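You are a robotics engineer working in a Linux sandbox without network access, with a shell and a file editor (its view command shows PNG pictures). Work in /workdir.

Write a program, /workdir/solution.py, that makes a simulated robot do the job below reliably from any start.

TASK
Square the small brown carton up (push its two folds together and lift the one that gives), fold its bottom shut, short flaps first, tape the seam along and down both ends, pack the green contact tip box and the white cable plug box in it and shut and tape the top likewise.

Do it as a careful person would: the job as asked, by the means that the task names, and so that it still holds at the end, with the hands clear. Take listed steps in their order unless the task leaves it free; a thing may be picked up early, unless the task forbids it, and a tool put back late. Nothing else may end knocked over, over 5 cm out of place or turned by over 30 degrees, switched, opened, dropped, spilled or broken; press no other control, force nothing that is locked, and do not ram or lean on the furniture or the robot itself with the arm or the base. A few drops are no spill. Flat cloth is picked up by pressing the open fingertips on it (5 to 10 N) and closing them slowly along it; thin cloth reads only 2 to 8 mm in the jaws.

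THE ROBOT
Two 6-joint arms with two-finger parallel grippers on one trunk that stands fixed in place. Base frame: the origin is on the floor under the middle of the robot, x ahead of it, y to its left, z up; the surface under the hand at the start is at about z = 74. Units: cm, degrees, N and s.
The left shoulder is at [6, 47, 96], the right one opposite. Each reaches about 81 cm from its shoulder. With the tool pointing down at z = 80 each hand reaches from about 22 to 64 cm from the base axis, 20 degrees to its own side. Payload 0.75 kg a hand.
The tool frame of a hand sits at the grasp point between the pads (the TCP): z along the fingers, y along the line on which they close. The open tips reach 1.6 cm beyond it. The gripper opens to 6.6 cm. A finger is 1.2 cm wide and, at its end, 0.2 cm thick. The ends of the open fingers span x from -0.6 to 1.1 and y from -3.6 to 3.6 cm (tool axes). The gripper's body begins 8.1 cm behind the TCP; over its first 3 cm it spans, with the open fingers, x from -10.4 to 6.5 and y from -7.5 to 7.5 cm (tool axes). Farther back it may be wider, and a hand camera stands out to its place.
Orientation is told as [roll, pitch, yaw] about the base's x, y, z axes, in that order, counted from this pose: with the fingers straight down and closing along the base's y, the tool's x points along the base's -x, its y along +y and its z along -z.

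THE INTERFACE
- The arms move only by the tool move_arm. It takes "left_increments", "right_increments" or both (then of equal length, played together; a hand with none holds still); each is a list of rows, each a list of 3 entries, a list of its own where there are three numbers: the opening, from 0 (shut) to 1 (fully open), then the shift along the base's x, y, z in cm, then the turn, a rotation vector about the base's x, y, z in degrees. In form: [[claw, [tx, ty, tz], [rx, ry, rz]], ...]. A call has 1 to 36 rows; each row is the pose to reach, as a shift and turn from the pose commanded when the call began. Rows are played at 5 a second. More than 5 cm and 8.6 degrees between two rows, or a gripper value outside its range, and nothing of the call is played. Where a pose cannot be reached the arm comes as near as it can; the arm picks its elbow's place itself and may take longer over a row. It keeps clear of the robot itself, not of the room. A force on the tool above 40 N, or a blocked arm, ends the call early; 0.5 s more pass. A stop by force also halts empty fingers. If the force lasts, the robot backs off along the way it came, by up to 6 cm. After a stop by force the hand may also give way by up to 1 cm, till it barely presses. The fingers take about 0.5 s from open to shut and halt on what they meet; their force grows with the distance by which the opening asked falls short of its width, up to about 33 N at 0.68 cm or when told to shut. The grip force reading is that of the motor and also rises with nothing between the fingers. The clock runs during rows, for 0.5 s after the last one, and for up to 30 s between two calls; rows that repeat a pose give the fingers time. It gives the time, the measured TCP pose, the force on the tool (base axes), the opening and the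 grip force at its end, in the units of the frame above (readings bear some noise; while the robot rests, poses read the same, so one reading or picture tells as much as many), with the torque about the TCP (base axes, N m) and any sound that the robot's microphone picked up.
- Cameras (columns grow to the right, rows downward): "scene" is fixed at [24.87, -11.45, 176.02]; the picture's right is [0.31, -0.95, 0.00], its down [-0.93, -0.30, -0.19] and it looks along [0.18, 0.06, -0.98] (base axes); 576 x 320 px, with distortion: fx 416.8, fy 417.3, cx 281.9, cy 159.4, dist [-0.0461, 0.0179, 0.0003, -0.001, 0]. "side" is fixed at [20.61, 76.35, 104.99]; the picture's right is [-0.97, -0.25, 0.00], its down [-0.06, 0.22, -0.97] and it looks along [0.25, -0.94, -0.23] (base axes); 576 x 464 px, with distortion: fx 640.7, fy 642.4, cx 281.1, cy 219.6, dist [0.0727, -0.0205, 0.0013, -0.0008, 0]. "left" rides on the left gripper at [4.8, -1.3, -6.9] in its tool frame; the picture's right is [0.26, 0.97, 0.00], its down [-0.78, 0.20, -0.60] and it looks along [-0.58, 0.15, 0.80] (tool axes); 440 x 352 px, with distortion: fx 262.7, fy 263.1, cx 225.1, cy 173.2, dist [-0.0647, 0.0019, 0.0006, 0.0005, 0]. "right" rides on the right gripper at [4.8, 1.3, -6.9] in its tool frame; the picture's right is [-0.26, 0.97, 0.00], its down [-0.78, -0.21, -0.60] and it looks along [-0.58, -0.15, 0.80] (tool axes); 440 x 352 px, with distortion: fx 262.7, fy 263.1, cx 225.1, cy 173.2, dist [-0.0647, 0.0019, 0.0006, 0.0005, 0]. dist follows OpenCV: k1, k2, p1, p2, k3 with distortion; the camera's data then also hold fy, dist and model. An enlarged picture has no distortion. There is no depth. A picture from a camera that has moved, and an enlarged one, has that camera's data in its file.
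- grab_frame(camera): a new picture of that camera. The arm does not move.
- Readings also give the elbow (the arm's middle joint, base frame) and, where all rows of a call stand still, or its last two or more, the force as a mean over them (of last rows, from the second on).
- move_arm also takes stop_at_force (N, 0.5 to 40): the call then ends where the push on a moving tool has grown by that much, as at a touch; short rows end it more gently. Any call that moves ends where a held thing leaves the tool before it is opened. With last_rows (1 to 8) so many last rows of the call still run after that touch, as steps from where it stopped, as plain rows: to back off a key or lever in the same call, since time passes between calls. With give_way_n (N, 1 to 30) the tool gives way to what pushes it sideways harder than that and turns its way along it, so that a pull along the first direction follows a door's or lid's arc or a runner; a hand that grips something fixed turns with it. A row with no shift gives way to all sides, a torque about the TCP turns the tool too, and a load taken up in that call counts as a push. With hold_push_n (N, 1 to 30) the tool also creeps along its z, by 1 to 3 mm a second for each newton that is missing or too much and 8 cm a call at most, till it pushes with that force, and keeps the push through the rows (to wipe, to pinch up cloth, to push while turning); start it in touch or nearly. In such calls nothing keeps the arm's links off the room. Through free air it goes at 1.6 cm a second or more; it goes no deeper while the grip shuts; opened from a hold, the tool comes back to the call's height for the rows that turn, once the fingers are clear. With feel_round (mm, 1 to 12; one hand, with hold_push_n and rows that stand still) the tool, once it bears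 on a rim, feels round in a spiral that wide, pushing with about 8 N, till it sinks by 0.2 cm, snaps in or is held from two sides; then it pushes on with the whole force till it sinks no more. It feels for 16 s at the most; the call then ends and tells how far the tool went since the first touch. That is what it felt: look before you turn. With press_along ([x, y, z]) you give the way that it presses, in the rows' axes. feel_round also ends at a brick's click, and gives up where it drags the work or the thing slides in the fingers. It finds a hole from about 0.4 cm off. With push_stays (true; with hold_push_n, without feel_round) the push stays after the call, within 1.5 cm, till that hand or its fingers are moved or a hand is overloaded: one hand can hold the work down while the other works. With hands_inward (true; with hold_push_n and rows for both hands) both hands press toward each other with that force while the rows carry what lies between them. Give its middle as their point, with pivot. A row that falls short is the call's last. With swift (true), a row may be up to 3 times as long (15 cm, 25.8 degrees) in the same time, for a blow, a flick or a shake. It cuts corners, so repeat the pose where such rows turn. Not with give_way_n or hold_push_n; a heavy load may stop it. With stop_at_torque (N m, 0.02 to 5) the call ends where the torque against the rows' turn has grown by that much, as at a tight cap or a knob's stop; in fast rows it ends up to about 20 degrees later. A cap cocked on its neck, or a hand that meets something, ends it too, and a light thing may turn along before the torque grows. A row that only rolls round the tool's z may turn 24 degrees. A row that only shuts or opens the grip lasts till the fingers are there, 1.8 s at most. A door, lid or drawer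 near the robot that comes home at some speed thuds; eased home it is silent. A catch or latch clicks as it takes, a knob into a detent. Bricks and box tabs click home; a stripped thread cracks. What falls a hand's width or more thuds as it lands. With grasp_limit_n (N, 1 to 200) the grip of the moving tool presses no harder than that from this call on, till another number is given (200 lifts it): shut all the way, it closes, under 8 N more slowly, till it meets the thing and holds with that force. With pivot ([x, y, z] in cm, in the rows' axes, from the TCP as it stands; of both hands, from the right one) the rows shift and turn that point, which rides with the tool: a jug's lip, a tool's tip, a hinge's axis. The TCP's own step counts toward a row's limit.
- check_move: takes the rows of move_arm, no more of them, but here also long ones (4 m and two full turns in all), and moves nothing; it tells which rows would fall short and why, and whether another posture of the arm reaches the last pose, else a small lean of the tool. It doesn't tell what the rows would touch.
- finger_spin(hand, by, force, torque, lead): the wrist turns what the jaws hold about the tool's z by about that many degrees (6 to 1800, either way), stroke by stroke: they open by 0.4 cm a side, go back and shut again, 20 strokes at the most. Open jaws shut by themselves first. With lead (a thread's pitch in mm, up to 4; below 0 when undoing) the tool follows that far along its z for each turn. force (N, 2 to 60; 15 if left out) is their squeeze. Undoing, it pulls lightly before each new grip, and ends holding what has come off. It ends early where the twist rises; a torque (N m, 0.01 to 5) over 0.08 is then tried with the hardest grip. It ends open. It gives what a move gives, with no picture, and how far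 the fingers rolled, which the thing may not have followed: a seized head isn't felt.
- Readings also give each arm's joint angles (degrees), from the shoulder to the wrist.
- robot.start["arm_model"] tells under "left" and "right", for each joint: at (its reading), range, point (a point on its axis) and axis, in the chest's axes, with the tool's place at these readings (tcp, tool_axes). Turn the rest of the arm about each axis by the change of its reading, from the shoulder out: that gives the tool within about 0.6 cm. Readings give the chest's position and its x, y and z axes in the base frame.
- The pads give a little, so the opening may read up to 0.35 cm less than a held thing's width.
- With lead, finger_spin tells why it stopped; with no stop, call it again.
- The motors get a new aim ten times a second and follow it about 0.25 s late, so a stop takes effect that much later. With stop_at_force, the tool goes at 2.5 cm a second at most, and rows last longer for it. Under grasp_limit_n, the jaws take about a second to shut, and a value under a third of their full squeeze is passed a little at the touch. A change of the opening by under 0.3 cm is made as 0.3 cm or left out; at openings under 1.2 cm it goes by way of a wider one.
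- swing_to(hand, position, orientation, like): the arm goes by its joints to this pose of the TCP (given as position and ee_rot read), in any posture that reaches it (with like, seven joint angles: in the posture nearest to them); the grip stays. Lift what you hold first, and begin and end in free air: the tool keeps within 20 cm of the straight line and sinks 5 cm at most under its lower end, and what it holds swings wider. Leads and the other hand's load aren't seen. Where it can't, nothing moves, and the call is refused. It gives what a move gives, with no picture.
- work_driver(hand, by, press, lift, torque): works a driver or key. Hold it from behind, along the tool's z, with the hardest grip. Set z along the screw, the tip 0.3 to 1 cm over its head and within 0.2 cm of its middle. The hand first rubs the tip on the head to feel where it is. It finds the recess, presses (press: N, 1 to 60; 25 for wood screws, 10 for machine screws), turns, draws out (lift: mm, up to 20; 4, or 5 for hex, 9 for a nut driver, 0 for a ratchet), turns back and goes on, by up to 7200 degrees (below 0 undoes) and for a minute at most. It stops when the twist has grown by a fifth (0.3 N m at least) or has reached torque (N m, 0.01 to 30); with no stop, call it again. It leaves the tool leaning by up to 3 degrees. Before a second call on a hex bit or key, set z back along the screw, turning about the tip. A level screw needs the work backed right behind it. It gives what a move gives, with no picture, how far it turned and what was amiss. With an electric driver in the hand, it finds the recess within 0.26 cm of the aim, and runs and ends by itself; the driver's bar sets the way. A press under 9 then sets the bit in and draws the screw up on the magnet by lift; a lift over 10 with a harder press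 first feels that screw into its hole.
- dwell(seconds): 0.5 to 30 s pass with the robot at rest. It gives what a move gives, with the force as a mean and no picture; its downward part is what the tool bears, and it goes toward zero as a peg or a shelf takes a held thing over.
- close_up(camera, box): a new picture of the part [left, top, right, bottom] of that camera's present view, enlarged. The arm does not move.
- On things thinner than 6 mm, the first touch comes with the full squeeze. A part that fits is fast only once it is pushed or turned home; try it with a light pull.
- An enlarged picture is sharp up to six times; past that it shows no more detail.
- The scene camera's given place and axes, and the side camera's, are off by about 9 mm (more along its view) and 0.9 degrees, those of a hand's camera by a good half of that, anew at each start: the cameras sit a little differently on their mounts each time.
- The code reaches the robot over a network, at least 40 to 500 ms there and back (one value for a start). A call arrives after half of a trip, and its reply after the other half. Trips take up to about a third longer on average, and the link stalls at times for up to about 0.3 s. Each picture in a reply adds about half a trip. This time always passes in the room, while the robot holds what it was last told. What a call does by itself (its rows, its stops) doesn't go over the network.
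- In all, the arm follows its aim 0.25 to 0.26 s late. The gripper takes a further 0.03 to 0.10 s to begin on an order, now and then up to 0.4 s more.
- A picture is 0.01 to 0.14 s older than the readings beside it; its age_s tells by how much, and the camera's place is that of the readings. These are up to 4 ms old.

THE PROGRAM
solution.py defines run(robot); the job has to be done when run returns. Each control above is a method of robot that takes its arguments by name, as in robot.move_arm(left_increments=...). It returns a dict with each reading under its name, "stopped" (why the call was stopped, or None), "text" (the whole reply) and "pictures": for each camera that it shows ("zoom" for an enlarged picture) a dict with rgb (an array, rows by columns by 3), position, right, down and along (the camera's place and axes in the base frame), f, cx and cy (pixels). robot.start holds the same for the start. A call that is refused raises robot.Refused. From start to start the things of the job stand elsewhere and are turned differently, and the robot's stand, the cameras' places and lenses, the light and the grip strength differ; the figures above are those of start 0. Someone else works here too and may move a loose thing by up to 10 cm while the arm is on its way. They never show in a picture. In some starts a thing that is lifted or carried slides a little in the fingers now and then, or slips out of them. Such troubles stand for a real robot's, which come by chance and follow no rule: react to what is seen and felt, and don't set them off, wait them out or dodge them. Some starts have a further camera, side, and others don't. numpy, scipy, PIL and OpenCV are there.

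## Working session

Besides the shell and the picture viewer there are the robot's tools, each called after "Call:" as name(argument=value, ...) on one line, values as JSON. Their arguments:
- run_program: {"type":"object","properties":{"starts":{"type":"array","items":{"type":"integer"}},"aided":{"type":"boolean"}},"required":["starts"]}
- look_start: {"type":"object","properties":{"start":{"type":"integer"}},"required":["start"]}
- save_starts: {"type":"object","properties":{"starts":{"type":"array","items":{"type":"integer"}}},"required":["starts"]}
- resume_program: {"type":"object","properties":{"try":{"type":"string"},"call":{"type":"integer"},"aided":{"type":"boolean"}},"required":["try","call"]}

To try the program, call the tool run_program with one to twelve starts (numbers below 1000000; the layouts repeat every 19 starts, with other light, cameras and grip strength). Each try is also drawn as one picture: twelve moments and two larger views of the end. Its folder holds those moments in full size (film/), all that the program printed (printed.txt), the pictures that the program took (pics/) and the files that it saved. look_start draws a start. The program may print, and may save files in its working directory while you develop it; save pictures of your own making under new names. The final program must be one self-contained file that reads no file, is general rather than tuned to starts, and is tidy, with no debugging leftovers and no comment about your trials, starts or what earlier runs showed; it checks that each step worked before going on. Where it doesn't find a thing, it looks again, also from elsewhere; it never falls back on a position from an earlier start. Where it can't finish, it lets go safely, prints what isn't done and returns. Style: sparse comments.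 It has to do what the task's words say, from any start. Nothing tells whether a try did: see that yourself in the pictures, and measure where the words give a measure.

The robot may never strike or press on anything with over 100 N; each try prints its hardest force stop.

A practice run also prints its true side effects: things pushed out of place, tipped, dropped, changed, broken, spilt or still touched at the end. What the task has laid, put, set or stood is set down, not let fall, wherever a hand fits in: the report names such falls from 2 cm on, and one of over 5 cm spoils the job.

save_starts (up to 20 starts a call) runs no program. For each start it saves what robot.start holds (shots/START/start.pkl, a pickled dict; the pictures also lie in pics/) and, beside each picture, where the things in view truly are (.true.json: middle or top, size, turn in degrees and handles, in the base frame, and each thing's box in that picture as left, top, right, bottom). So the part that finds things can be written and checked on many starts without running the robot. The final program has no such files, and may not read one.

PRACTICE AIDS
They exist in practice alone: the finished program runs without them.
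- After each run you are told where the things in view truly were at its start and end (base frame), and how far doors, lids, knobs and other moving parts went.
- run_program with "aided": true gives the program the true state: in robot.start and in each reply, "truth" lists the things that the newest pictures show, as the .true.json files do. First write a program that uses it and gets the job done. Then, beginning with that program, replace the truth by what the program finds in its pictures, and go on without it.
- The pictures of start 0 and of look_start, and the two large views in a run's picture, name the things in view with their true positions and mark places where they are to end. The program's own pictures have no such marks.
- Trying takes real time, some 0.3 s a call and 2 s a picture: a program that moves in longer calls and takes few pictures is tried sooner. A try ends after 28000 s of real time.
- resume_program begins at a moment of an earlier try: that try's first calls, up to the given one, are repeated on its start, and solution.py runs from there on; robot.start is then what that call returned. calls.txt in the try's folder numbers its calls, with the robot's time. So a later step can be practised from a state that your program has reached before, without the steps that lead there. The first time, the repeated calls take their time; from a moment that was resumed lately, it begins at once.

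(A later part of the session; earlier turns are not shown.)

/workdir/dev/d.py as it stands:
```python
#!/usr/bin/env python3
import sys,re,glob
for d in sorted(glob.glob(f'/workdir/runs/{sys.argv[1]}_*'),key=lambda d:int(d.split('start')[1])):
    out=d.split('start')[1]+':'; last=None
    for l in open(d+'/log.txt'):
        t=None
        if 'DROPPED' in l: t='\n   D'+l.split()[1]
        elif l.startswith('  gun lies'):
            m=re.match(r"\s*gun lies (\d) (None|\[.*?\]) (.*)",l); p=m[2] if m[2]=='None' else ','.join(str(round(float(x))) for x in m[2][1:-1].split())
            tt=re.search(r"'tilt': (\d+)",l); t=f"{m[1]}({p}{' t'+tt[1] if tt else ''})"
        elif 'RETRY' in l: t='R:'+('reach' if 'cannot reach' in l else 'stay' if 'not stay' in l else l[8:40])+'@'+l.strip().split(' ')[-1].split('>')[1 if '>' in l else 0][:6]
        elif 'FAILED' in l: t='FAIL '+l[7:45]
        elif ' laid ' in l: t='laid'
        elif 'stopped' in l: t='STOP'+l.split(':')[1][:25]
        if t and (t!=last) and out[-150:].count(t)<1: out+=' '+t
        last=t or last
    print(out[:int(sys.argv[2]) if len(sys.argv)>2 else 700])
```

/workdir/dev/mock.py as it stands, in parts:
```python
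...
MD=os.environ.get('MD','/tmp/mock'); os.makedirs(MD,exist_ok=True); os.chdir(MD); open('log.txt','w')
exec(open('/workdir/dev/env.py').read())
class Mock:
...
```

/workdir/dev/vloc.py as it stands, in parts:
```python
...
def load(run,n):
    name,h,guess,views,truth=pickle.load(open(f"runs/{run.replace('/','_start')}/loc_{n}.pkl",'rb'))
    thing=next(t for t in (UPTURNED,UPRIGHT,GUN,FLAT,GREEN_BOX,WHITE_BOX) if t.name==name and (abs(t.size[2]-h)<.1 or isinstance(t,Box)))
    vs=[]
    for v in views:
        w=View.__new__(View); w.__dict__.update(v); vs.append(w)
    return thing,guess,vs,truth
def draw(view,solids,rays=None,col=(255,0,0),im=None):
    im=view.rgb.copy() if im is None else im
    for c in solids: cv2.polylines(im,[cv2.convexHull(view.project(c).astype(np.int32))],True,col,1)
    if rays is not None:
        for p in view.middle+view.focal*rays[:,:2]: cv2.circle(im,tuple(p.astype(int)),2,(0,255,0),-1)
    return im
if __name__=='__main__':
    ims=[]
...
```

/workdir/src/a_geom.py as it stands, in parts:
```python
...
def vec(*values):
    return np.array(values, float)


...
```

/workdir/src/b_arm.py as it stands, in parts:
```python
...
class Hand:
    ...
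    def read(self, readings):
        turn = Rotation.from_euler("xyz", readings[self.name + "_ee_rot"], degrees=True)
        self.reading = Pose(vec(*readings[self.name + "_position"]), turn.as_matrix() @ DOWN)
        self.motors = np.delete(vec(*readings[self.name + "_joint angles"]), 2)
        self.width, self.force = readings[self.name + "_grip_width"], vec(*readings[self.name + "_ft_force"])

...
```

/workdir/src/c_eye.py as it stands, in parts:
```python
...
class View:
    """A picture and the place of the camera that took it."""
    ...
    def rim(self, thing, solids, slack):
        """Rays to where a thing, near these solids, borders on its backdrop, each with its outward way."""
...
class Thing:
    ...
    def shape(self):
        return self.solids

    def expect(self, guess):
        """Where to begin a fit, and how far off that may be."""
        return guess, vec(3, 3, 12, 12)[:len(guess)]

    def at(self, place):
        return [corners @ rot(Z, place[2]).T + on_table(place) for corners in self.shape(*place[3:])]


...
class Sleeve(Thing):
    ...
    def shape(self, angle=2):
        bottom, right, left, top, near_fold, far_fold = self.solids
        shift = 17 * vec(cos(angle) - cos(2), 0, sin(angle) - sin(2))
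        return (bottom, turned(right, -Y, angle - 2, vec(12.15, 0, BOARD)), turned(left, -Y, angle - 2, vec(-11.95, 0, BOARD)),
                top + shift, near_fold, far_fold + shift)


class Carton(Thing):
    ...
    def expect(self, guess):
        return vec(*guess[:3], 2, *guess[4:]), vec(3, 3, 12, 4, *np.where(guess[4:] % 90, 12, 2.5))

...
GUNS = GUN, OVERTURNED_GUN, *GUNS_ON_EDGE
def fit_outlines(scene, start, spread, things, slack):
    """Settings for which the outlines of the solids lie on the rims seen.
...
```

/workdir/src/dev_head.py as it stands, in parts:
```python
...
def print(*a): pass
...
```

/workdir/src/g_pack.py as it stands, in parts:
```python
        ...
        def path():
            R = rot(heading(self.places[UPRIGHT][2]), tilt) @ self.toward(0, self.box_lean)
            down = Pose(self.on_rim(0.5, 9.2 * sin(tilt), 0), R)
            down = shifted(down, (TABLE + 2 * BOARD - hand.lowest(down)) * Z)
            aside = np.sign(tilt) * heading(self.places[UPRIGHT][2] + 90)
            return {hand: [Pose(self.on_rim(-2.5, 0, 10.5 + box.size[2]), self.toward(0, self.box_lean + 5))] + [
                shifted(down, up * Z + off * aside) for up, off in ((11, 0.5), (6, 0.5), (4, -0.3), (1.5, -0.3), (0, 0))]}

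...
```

Call:
run_program(starts=[1,3,7,9,16,17], aided=true)

```text
start 1: the program ran to its end; ended at 417 s after 211 calls; force stops 0; side effects: none; picture: runs/099_start1/film.png
truly, at the start (base frame, cm): green contact tip box middle [46.7, 13.8, 75.7], turned 57.0 degrees; small brown carton inside top [44.1, -10.1, 82.8], turned -72.0 degrees; white cable plug box middle [58.4, 14.1, 76.2], turned 93.0 degrees; small brown carton front bottom flap middle [39.4, -11.6, 74.2], turned to 0.0 degrees (shut 90.0, open 0.0); small brown carton left bottom flap middle [38.7, -8.2, 74.9], turned to 0.0 degrees (shut 90.0, open 0.0); small brown carton back bottom flap middle [44.5, -27.8, 75.2], turned to 0.0 degrees (shut 90.0, open 0.0); small brown carton left wall middle [47.3, -5.4, 74.9], turned to 2.0 degrees (shut 90.0, open 0.0); small brown carton right bottom flap middle [46.0, -31.0, 74.5], turned to -0.0 degrees (shut 90.0, open 0.0); small brown carton back wall middle [53.5, -25.0, 75.2], turned to 178.0 degrees (shut 90.0, open 0.0); small brown carton right wall middle [54.6, -28.3, 74.5], turned to 2.0 degrees (shut 90.0, open 0.0); small brown carton left top flap middle [55.8, -2.7, 74.9], turned to 0.0 degrees (shut 90.0, open 0.0); small brown carton front top flap middle [57.3, -5.9, 74.2], turned to 0.0 degrees (shut 90.0, open 0.0); small brown carton back top flap middle [62.4, -22.1, 75.2], turned to 0.0 degrees (shut 90.0, open 0.0); small brown carton right top flap middle [63.1, -25.6, 74.5], turned to -0.0 degrees (shut 90.0, open 0.0); folded orange t-shirt middle [61.0, 46.6, 76.9], turned -89.0 degrees; folded orange t-shirt middle [61.6, 45.8, 74.9], turned -91.0 degrees
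truly, at the end (base frame, cm): small brown carton middle [48.3, -8.8, 74.2], turned -72.0 degrees; green contact tip box middle [46.7, 13.8, 75.7], turned 57.0 degrees; small brown carton inside top [44.1, -10.1, 82.8], turned -72.0 degrees; white cable plug box middle [58.4, 14.1, 76.2], turned 93.0 degrees
truly, parts that move: small brown carton front bottom flap turns from 90 (shut) to 0 (open) degrees: 0 at the start, 0 to 0 on the way, 0 at the end; small brown carton left bottom flap turns from 90 (shut) to 0 (open) degrees: 0 at the start, 0 to 0 on the way, 0 at the end; small brown carton back bottom flap turns from 90 (shut) to 0 (open) degrees: 0 at the start, 0 to 0 on the way, 0 at the end; small brown carton left wall turns from 90 (shut) to 0 (open) degrees: 2 at the start, 2 to 2 on the way, 2 at the end; small brown carton right bottom flap turns from 90 (shut) to 0 (open) degrees: -0 at the start, -0 to -0 on the way, -0 at the end; small brown carton back wall turns from 90 (shut) to 0 (open) degrees: 178 at the start, 178 to 178 on the way, 178 at the end; small brown carton right wall turns from 90 (shut) to 0 (open) degrees: 2 at the start, 2 to 2 on the way, 2 at the end; small brown carton left top flap turns from 90 (shut) to 0 (open) degrees: 0 at the start, 0 to 0 on the way, 0 at the end

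start 3: the program ran to its end; ended at 524 s after 248 calls; force stops 0; side effects: none; picture: runs/099_start3/film.png
truly, at the start (base frame, cm): green contact tip box middle [48.6, 15.7, 75.7], turned 107.0 degrees; small brown carton inside top [49.5, -16.7, 82.8], turned -91.0 degrees; white cable plug box middle [63.1, 6.2, 76.2], turned -92.0 degrees; small brown carton back bottom flap middle [44.2, -33.6, 75.2], turned to 0.0 degrees (shut 90.0, open 0.0); small brown carton front bottom flap middle [44.5, -16.6, 74.2], turned to 0.0 degrees (shut 90.0, open 0.0); small brown carton left bottom flap middle [45.0, -13.1, 74.9], turned to 0.0 degrees (shut 90.0, open 0.0); small brown carton right bottom flap middle [44.5, -37.2, 74.5], turned to -0.0 degrees (shut 90.0, open 0.0); small brown carton back wall middle [53.6, -33.8, 75.2], turned to 178.0 degrees (shut 90.0, open 0.0); small brown carton left wall middle [54.0, -13.3, 74.9], turned to 2.0 degrees (shut 90.0, open 0.0); small brown carton right wall middle [53.5, -37.4, 74.5], turned to 2.0 degrees (shut 90.0, open 0.0); folded orange t-shirt middle [61.0, 41.6, 76.9], turned -89.0 degrees; small brown carton back top flap middle [63.0, -34.0, 75.2], turned to 0.0 degrees (shut 90.0, open 0.0); small brown carton front top flap middle [63.3, -17.0, 74.2], turned to 0.0 degrees (shut 90.0, open 0.0); small brown carton left top flap middle [63.0, -13.5, 74.9], turned to 0.0 degrees (shut 90.0, open 0.0); folded orange t-shirt middle [61.6, 40.8, 74.9], turned -91.0 degrees; small brown carton right top flap middle [62.5, -37.5, 74.5], turned to -0.0 degrees (shut 90.0, open 0.0)
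truly, at the end (base frame, cm): small brown carton middle [53.3, -14.6, 74.2], turned -93.0 degrees; green contact tip box middle [48.6, 15.7, 75.7], turned 107.0 degrees; small brown carton inside top [48.8, -14.4, 82.8], turned -93.0 degrees; white cable plug box middle [63.1, 6.2, 76.2], turned -92.0 degrees
truly, parts that move: small brown carton back bottom flap turns from 90 (shut) to 0 (open) degrees: 0 at the start, 0 to 0 on the way, 0 at the end; small brown carton front bottom flap turns from 90 (shut) to 0 (open) degrees: 0 at the start, 0 to 0 on the way, 0 at the end; small brown carton left bottom flap turns from 90 (shut) to 0 (open) degrees: 0 at the start, 0 to 0 on the way, 0 at the end; small brown carton right bottom flap turns from 90 (shut) to 0 (open) degrees: -0 at the start, -0 to 0.1 on the way, 0.1 at the end; small brown carton back wall turns from 90 (shut) to 0 (open) degrees: 178 at the start, 178 to 178 on the way, 178 at the end; small brown carton left wall turns from 90 (shut) to 0 (open) degrees: 2 at the start, 2 to 2 on the way, 2 at the end; small brown carton right wall turns from 90 (shut) to 0 (open) degrees: 2 at the start, 2 to 2 on the way, 2 at the end; small brown carton back top flap turns from 90 (shut) to 0 (open) degrees: 0 at the start, 0 to 0.5 on the way, 0.5 at the end

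start 7: the program ran to its end; ended at 590 s after 253 calls; force stops 0; side effects: none; picture: runs/099_start7/film.png
truly, at the start (base frame, cm): green contact tip box middle [42.8, 25.3, 75.7], turned 3.0 degrees; small brown carton inside top [38.3, -13.9, 82.8], turned -75.0 degrees; white cable plug box middle [55.4, 13.8, 76.2], turned 111.0 degrees; small brown carton front bottom flap middle [33.5, -15.1, 74.2], turned to 0.0 degrees (shut 90.0, open 0.0); small brown carton left bottom flap middle [33.0, -11.7, 74.9], turned to 0.0 degrees (shut 90.0, open 0.0); small brown carton left wall middle [41.7, -9.3, 74.9], turned to 2.0 degrees (shut 90.0, open 0.0); small brown carton back bottom flap middle [37.9, -31.6, 75.2], turned to 0.0 degrees (shut 90.0, open 0.0); small brown carton back wall middle [47.0, -29.2, 75.2], turned to 178.0 degrees (shut 90.0, open 0.0); small brown carton left top flap middle [50.4, -7.0, 74.9], turned to 0.0 degrees (shut 90.0, open 0.0); small brown carton front top flap middle [51.7, -10.3, 74.2], turned to 0.0 degrees (shut 90.0, open 0.0); small brown carton right bottom flap middle [39.2, -34.9, 74.5], turned to -0.0 degrees (shut 90.0, open 0.0); small brown carton right wall middle [47.9, -32.6, 74.5], turned to 2.0 degrees (shut 90.0, open 0.0); small brown carton back top flap middle [56.0, -26.7, 75.2], turned to 0.0 degrees (shut 90.0, open 0.0); folded orange t-shirt middle [51.0, 51.6, 76.9], turned -89.0 degrees; folded orange t-shirt middle [51.6, 50.8, 74.9], turned -91.0 degrees; red tape gun middle [53.2, -48.1, 76.9], turned 10.0 degrees
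truly, at the end (base frame, cm): small brown carton middle [42.9, -12.0, 74.2], turned -62.0 degrees; green contact tip box middle [42.8, 25.3, 75.7], turned 3.0 degrees; small brown carton inside top [38.9, -14.1, 82.9], turned -62.0 degrees; white cable plug box middle [55.4, 13.8, 76.2], turned 111.0 degrees; folded orange t-shirt middle [51.0, 51.6, 76.9], turned -89.0 degrees; folded orange t-shirt middle [51.6, 50.8, 74.9], turned -91.0 degrees
truly, parts that move: small brown carton front bottom flap turns from 90 (shut) to 0 (open) degrees: 0 at the start, 0 to 0 on the way, -0 at the end; small brown carton left bottom flap turns from 90 (shut) to 0 (open) degrees: 0 at the start, 0 to 0.2 on the way, 0.2 at the end; small brown carton left wall turns from 90 (shut) to 0 (open) degrees: 2 at the start, 2 to 2 on the way, 2 at the end; small brown carton back bottom flap turns from 90 (shut) to 0 (open) degrees: 0 at the start, 0 to 0.5 on the way, 0.5 at the end; small brown carton back wall turns from 90 (shut) to 0 (open) degrees: 178 at the start, 178 to 178 on the way, 178 at the end; small brown carton left top flap turns from 90 (shut) to 0 (open) degrees: 0 at the start, 0 to 0 on the way, 0 at the end; small brown carton front top flap turns from 90 (shut) to 0 (open) degrees: 0 at the start, 0 to 0 on the way, 0 at the end; small brown carton right bottom flap turns from 90 (shut) to 0 (open) degrees: -0 at the start, -0.1 to -0 on the way, -0.1 at the end

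start 9: the program ran to its end; ended at 533 s after 250 calls; force stops 0; side effects: none; picture: runs/099_start9/film.png
truly, at the start (base frame, cm): green contact tip box middle [40.5, 10.5, 75.7], turned 66.0 degrees; small brown carton inside top [43.4, -14.3, 82.8], turned -79.0 degrees; white cable plug box middle [58.4, 18.2, 76.2], turned 133.0 degrees; small brown carton back bottom flap middle [41.9, -31.9, 75.2], turned to 0.0 degrees (shut 90.0, open 0.0); small brown carton back wall middle [51.1, -30.0, 75.2], turned to 178.0 degrees (shut 90.0, open 0.0); small brown carton right bottom flap middle [43.0, -35.3, 74.5], turned to -0.0 degrees (shut 90.0, open 0.0); small brown carton right wall middle [51.8, -33.5, 74.5], turned to 2.0 degrees (shut 90.0, open 0.0); small brown carton front bottom flap middle [38.6, -15.2, 74.2], turned to 0.0 degrees (shut 90.0, open 0.0); small brown carton back top flap middle [60.3, -28.2, 75.2], turned to 0.0 degrees (shut 90.0, open 0.0); small brown carton left bottom flap middle [38.2, -11.7, 74.9], turned to 0.0 degrees (shut 90.0, open 0.0); small brown carton left wall middle [47.1, -9.9, 74.9], turned to 2.0 degrees (shut 90.0, open 0.0); small brown carton right top flap middle [60.7, -31.7, 74.5], turned to -0.0 degrees (shut 90.0, open 0.0); small brown carton front top flap middle [57.0, -11.5, 74.2], turned to 0.0 degrees (shut 90.0, open 0.0); small brown carton left top flap middle [55.9, -8.1, 74.9], turned to 0.0 degrees (shut 90.0, open 0.0); folded orange t-shirt middle [56.0, 46.6, 76.9], turned -89.0 degrees; folded orange t-shirt middle [56.6, 45.8, 74.9], turned -91.0 degrees
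truly, at the end (base frame, cm): small brown carton middle [47.8, -13.4, 74.2], turned -79.0 degrees; green contact tip box middle [40.5, 10.5, 75.7], turned 66.0 degrees; small brown carton inside top [43.4, -14.3, 82.8], turned -79.0 degrees; white cable plug box middle [58.4, 18.2, 76.2], turned 133.0 degrees; small brown carton right bottom flap middle [43.0, -35.3, 74.5], turned to -0.0 degrees (shut 90.0, open 0.0)
truly, parts that move: small brown carton back bottom flap turns from 90 (shut) to 0 (open) degrees: 0 at the start, 0 to 0 on the way, 0 at the end; small brown carton back wall turns from 90 (shut) to 0 (open) degrees: 178 at the start, 178 to 178 on the way, 178 at the end; small brown carton right bottom flap turns from 90 (shut) to 0 (open) degrees: -0 at the start, -0 to -0 on the way, -0 at the end; small brown carton right wall turns from 90 (shut) to 0 (open) degrees: 2 at the start, 2 to 2 on the way, 2 at the end; small brown carton front bottom flap turns from 90 (shut) to 0 (open) degrees: 0 at the start, 0 to 0 on the way, 0 at the end; small brown carton back top flap turns from 90 (shut) to 0 (open) degrees: 0 at the start, 0 to 0 on the way, 0 at the end; small brown carton left bottom flap turns from 90 (shut) to 0 (open) degrees: 0 at the start, 0 to 0 on the way, 0 at the end; small brown carton left wall turns from 90 (shut) to 0 (open) degrees: 2 at the start, 2 to 2 on the way, 2 at the end

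start 16: the program ran to its end; ended at 249 s after 111 calls; force stops 0; side effects: none; picture: runs/099_start16/film.png
truly, at the start (base frame, cm): green contact tip box middle [30.8, 4.5, 75.7], turned -165.0 degrees; small brown carton inside top [29.3, -23.0, 82.8], turned -85.0 degrees; white cable plug box middle [47.7, 4.1, 76.2], turned -125.0 degrees; folded orange t-shirt middle [46.0, 36.6, 76.9], turned -89.0 degrees; folded orange t-shirt middle [46.6, 35.8, 74.9], turned -91.0 degrees; small brown carton back bottom flap middle [25.8, -40.3, 75.2], turned to 0.0 degrees (shut 90.0, open 0.0); small brown carton back wall middle [35.2, -39.5, 75.2], turned to 178.0 degrees (shut 90.0, open 0.0); small brown carton right bottom flap middle [26.5, -43.8, 74.5], turned to -0.0 degrees (shut 90.0, open 0.0); small brown carton right wall middle [35.4, -43.1, 74.5], turned to 2.0 degrees (shut 90.0, open 0.0); small brown carton front bottom flap middle [24.4, -23.4, 74.2], turned to 0.0 degrees (shut 90.0, open 0.0); small brown carton left bottom flap middle [24.5, -19.8, 74.9], turned to 0.0 degrees (shut 90.0, open 0.0); small brown carton back top flap middle [44.5, -38.8, 75.2], turned to 0.0 degrees (shut 90.0, open 0.0); small brown carton left wall middle [33.5, -19.1, 74.9], turned to 2.0 degrees (shut 90.0, open 0.0); small brown carton right top flap middle [44.4, -42.3, 74.5], turned to -0.0 degrees (shut 90.0, open 0.0); small brown carton front top flap middle [43.1, -21.8, 74.2], turned to 0.0 degrees (shut 90.0, open 0.0); small brown carton left top flap middle [42.4, -18.4, 74.9], turned to 0.0 degrees (shut 90.0, open 0.0)
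truly, at the end (base frame, cm): small brown carton middle [31.7, -20.6, 74.2], turned -75.0 degrees; green contact tip box middle [30.8, 4.5, 75.7], turned -165.0 degrees; small brown carton inside top [27.4, -21.8, 82.8], turned -75.0 degrees; white cable plug box middle [47.7, 4.1, 76.2], turned -125.0 degrees; small brown carton right bottom flap middle [28.3, -42.7, 74.5], turned to 0.0 degrees (shut 90.0, open 0.0); red tape gun middle [44.7, -67.7, 78.9], turned 100.0 degrees; small brown carton back bottom flap middle [27.0, -39.5, 75.2], turned to 0.0 degrees (shut 90.0, open 0.0); small brown carton right wall middle [37.0, -40.4, 74.5], turned to 2.0 degrees (shut 90.0, open 0.0); small brown carton back wall middle [36.1, -37.0, 75.2], turned to 178.0 degrees (shut 90.0, open 0.0); folded orange t-shirt middle [46.0, 36.6, 76.9], turned -89.0 degrees; small brown carton right top flap middle [45.7, -38.1, 74.5], turned to -0.0 degrees (shut 90.0, open 0.0)
truly, parts that move: small brown carton back bottom flap turns from 90 (shut) to 0 (open) degrees: 0 at the start, 0 to 0 on the way, 0 at the end; small brown carton back wall turns from 90 (shut) to 0 (open) degrees: 178 at the start, 178 to 178 on the way, 178 at the end; small brown carton right bottom flap turns from 90 (shut) to 0 (open) degrees: -0 at the start, -0 to -0 on the way, 0 at the end; small brown carton right wall turns from 90 (shut) to 0 (open) degrees: 2 at the start, 2 to 2 on the way, 2 at the end; small brown carton front bottom flap turns from 90 (shut) to 0 (open) degrees: 0 at the start, 0 to 0.1 on the way, 0.1 at the end; small brown carton left bottom flap turns from 90 (shut) to 0 (open) degrees: 0 at the start, 0 to 0 on the way, 0 at the end; small brown carton back top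 flap turns from 90 (shut) to 0 (open) degrees: 0 at the start, 0 to 0 on the way, 0 at the end; small brown carton left wall turns from 90 (shut) to 0 (open) degrees: 2 at the start, 2 to 2 on the way, 2 at the end

start 17: the program ran to its end; ended at 316 s after 150 calls; force stops 0; side effects: none; picture: runs/099_start17/film.png
truly, at the start (base frame, cm): small brown carton middle [50.1, -22.5, 74.2], turned -84.0 degrees; green contact tip box middle [42.6, 16.6, 75.7], turned -147.0 degrees; small brown carton inside top [45.7, -23.0, 82.8], turned -84.0 degrees; white cable plug box middle [57.3, 8.2, 76.2], turned 55.0 degrees; small brown carton left bottom flap middle [40.8, -20.0, 74.9], turned to 0.0 degrees (shut 90.0, open 0.0); small brown carton front bottom flap middle [40.8, -23.5, 74.2], turned to 0.0 degrees (shut 90.0, open 0.0); small brown carton left wall middle [49.8, -19.0, 74.9], turned to 2.0 degrees (shut 90.0, open 0.0); small brown carton back bottom flap middle [42.6, -40.4, 75.2], turned to 0.0 degrees (shut 90.0, open 0.0); small brown carton back wall middle [51.9, -39.4, 75.2], turned to 178.0 degrees (shut 90.0, open 0.0); small brown carton left top flap middle [58.7, -18.1, 74.9], turned to 0.0 degrees (shut 90.0, open 0.0); small brown carton right bottom flap middle [43.3, -43.8, 74.5], turned to -0.0 degrees (shut 90.0, open 0.0); small brown carton front top flap middle [59.5, -21.5, 74.2], turned to 0.0 degrees (shut 90.0, open 0.0); small brown carton right wall middle [52.3, -42.9, 74.5], turned to 2.0 degrees (shut 90.0, open 0.0); small brown carton back top flap middle [61.2, -38.4, 75.2], turned to 0.0 degrees (shut 90.0, open 0.0); red tape gun middle [52.0, -57.3, 76.9], turned -10.0 degrees
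truly, at the end (base frame, cm): small brown carton middle [50.4, -22.2, 74.6], turned -86.0 degrees; green contact tip box middle [42.6, 16.6, 75.7], turned -147.0 degrees; small brown carton inside top [46.0, -22.8, 83.3], turned -86.0 degrees; white cable plug box middle [57.3, 8.2, 76.2], turned 55.0 degrees; small brown carton right bottom flap middle [42.9, -43.3, 74.2], turned to 0.0 degrees (shut 90.0, open 0.0); small brown carton back bottom flap middle [42.3, -39.9, 75.0], turned to 0.4 degrees (shut 90.0, open 0.0); red tape gun middle [56.1, -54.6, 77.3], turned 172.0 degrees
truly, parts that move: small brown carton left bottom flap turns from 90 (shut) to 0 (open) degrees: 0 at the start, 0 to 0.2 on the way, 0.2 at the end; small brown carton front bottom flap turns from 90 (shut) to 0 (open) degrees: 0 at the start, -0.1 to 0 on the way, -0.1 at the end; small brown carton left wall turns from 90 (shut) to 0 (open) degrees: 2 at the start, 2 to 2 on the way, 2 at the end; small brown carton back bottom flap turns from 90 (shut) to 0 (open) degrees: 0 at the start, 0 to 0.4 on the way, 0.4 at the end; small brown carton back wall turns from 90 (shut) to 0 (open) degrees: 178 at the start, 178 to 178 on the way, 178 at the end; small brown carton left top flap turns from 90 (shut) to 0 (open) degrees: 0 at the start, 0 to 0.2 on the way, 0.2 at the end; small brown carton right bottom flap turns from 90 (shut) to 0 (open) degrees: -0 at the start, -0 to -0 on the way, 0 at the end; small brown carton front top flap turns from 90 (shut) to 0 (open) degrees: 0 at the start, 0 to 0 on the way, -0 at the end
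```

```bash
cd /workdir; dev/d.py 099 900; grep -h "width" runs/099_*/log.txt | head
```

```text
1: 0(60,-54,-18) 
   D0 2(56,-65,29 t90) 0(55,-60,-3) 0(60,-54,-20) FAIL 1 the right hand cannot reach [ 57. -6 2(56,-60,120 t90) R:cannot take hold of the tape gun@tip_gu 2(56,-59,126 t90) 2(56,-60,126 t90) 0(57,-57,-25) FAIL 2 the right hand cannot reach [ 58. -6
3: 0(59,-60,-15) 
   D0 1(55,-51,-7) 1(55,-51,-6 t176) laid 0(60,-60,-15) 0(59,-58,-8) 
   D1 3(60,-59,110 t90) 3(59,-59,110 t90) 0(52,-64,-3 t0) 0(59,-59,-9) 
   D2 2(57,-57,113 t90) 2(58,-58,113 t90) 0(55,-60,-49) 0(59,-59,-8)
7: 0(56,-47,8) 
   D0 1(42,-61,32 t176) 1(42,-60,31 t176) 1(42,-60,32 t176) laid 0(58,-47,8) 0(57,-47,8) 
   D1 3(50,-59,113 t90) 0(47,-52,2 t0) 0(57,-47,7) 
   D2 0(45,-52,175 t0) 0(57,-48,5)
9: 0(60,-61,-18) 
   D0 2(None) 0(60,-70,60 t0) R:reach@relay_ 0(61,-70,60 t0) FAIL 0 the tape gun lies where it cannot be 0(60,-70,61 t0) FAIL 1 the tape gun lies where it cannot be 2(None) 0(60,-70,60 t0) R:reach@relay_ 0(61,-70,60 t0) FAIL 2 the tape gun lies where it cannot be
16: 0(44,-66,-7 t0) FAIL 0 the right hand cannot reach [ 55. -6 2(47,-64,101 t90) 2(None t90) FAIL 1 cannot find the tape gun take_gun>re FAIL 2 cannot find the tape gun take_gun>re
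17: 0(55,-58,-12 t0) 
   D0 0(60,-61,47) 0(56,-58,-12) FAIL 1 the right hand cannot reach [ 54. -6 2(51,-61,152 t90) 0(52,-56,171 t10) R:reach@relay_ FAIL 2 the tape gun lies where it cannot be
  width 0.00
  width 0.00
```

```bash
cd /workdir && grep -n -B8 -A3 "width" runs/099_start1/log.txt | cut -c1-250 | head -30; grep -A14 "FAILED 0" runs/099_start16/log.txt | cut -c1-200
```

```text
81-  see 137 tape  2 None near [ 55. -60. 100.] 
82-  see 137 tape  2 None near [ 56. -61. 124.] 
83-  see 137 tape  2 [ 55.9 -59.7 120.2] [1.1 4.4 1.2]
84-  see 137 tape  2 None near [ 57. -60.  52.] 
85-  see 137 tape  2 None near [ 52. -63. -60.] 
86-  gun lies 2 [ 55.88 -59.74 120.18] {'name': 'red tape gun', 'centre': [54.8, -64.1, 78.9], 'size': [30.7, 12.5, 5.8], 'yaw': 119.0, 'tilt': 90, 'foot_top_z': [67.6, 90.3], 'handles': [[59.3, -72.2, 77.2]]}
87-  see 140 tape  2 [ 56.  -59.8 119.8] [1.2 4.3 0.8]
88-   145 gun l[-0.16 -0.06 -0.02] r[ 0.44 -0.49  2.24] c:[48.3, -8.8, 74.2] y-72.0 t0 short kitting board:[69.5, -70.5, 44.9] y-90.0 t0
89:  width 0.00
90-  RETRY cannot take hold of the tape gun ready_gun>tip_gun>grip_handle
91-  see 152 tape  2 None near [ 53. -64. 124.] 
92-  see 152 tape  2 None near [ 55. -64. 140.] 
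--
97-  see 155 tape  2 None near [ 56. -59. 100.] 
98-  see 155 tape  2 None near [ 56. -61. 132.] 
99-  see 155 tape  2 [ 56.  -59.4 125.5] [0.7 4.4 0.5]
100-  see 155 tape  2 None near [ 57. -61.  68.] 
101-  see 155 tape  2 None near [ 52. -64. -52.] 
102-  gun lies 2 [ 55.97 -59.38 125.5 ] {'name': 'red tape gun', 'centre': [55.3, -63.8, 78.9], 'size': [30.7, 12.5, 5.8], 'yaw': 125.0, 'tilt': 90, 'foot_top_z': [67.6, 90.3], 'handles': [[60.6, -71.5, 77.2]]}
103-  see 158 tape  2 [ 56.1 -59.5 125.6] [0.8 4.3 0.6]
104-   163 gun l[-0.19 -0.11  0.05] r[ 0.41 -0.48  2.22] W2.0 c:[48.3, -8.8, 74.2] y-72.0 t0 short kitting board:[69.5, -70.5, 44.9] y-90.0 t0
105:  width 0.00
106-  RETRY cannot take hold of the tape gun ready_gun>tip_gun>grip_handle
107-  see 170 tape  2 None near [ 53. -64. 124.] 
108-  see 170 tape  2 None near [ 55. -64. 140.] 
FAILED 0 the right hand cannot reach [ 55. -69. 101.] move>rows_for>advance
MARK drop0 65
  see 68 tape  2 None near [ 45. -66.  84.] 
  see 68 tape  2 None near [ 46. -67. 108.] 
  see 68 tape  2 [ 46.9 -64.5 100.6] [2.2 3.2 0.6]
  see 68 tape  2 None near [ 48. -66.  36.] 
  see 68 tape  2 [ 41.1 -66.  -78.8] [-3.6  1.7  1.2]
  gun lies 2 [ 46.89 -64.48 100.57] {'name': 'red tape gun', 'centre': [44.7, -67.7, 78.9], 'size': [30.7, 12.5, 5.8], 'yaw': 100.0, 'tilt': 90, 'foot_top_z': [67.6, 90.3], 'handles': [[46.3, -76.9, 7
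  see 71 tape  2 None near [ 46. -64.  76.] 
  see 71 tape  2 None near [ 46. -64. 108.] 
  see 71 tape  2 None near [ 47. -63. 100.] 
  see 71 tape  2 None near [ 46. -66.  36.] 
  see 71 tape  2 None near [ 44. -65. -92.] 
  gun lies 2 None {'name': 'red tape gun', 'centre': [44.7, -67.7, 78.9], 'size': [30.7, 12.5, 5.8], 'yaw': 100.0, 'tilt': 90, 'foot_top_z': [67.6, 90.3], 'handles': [[46.3, -76.9, 77.2]]}
  see 78 tape  2 None near [ 47. -64.  76.] 
```

```bash
cd /workdir && cat > dev/vfall.py <<'EOF'
#!/usr/bin/env python3
"""vfall.py RUN/s:n:class:x,y,yaw ... : redo a locate of a fallen gun and draw it"""
import sys; sys.path.insert(0,'/workdir/dev')
exec(open('/workdir/dev/vloc.py').read().split("if __name__")[0])
import builtins; print=builtins.print
ims=[]
for a in sys.argv[1:]:
    run,n,k,g=a.split(':'); thing=GUNS[int(k)]
    name,h,_,views,truth=pickle.load(open(f"runs/{run.replace('/','_start')}/loc_{n}.pkl",'rb')); vs=[]
    for v in views:
        w=View.__new__(View); w.__dict__.update(v); vs.append(w)
    guess,spread=thing.expect(vec(*map(float,g.split(','))))
    place,unsure,fit=fit_outlines(lambda x:(vs,[thing.at(x)]),guess,spread,[thing],3)
    print(a,place.round(1),unsure.round(2),round(fit,2))
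    for v in vs:
        im=draw(v,thing.at(place),v.rim(thing,thing.at(place),1.5),(255,255,0)); ims.append(cv2.resize(im,(int(im.shape[1]*380/im.shape[0]),380)))
W=max(i.shape[1] for i in ims); ims=[np.pad(i,((0,0),(0,W-i.shape[1]),(0,0))) for i in ims]
while len(ims)%2: ims.append(ims[0]*0)
cv2.imwrite('m1.png',np.vstack([np.hstack(ims[i:i+2]) for i in range(0,len(ims),2)])[...,::-1])
EOF
chmod +x dev/vfall.py; dev/vfall.py 099/16:71:2:47,-63,100 099/1:137:2:56,-60,120; grep -n " 14[0-9]" runs/099_start1/calls.txt | head; 
```

```text
099/16:71:2:47,-63,100 [ 46.6 -63.6  99.9] [0.03 0.06 0.2 ] 0.5
099/1:137:2:56,-60,120 [ 55.9 -59.7 120.2] [0.03 0.05 0.18] 0.71
66:66 142.4 s move_arm
67:67 142.5 s grab_frame
68:68 143.0 s close_up
69:69 145.7 s move_arm
70:70 145.8 s grab_frame
71:71 146.2 s close_up
72:72 148.9 s move_arm
73:73 149.0 s grab_frame
74:74 149.5 s close_up
```

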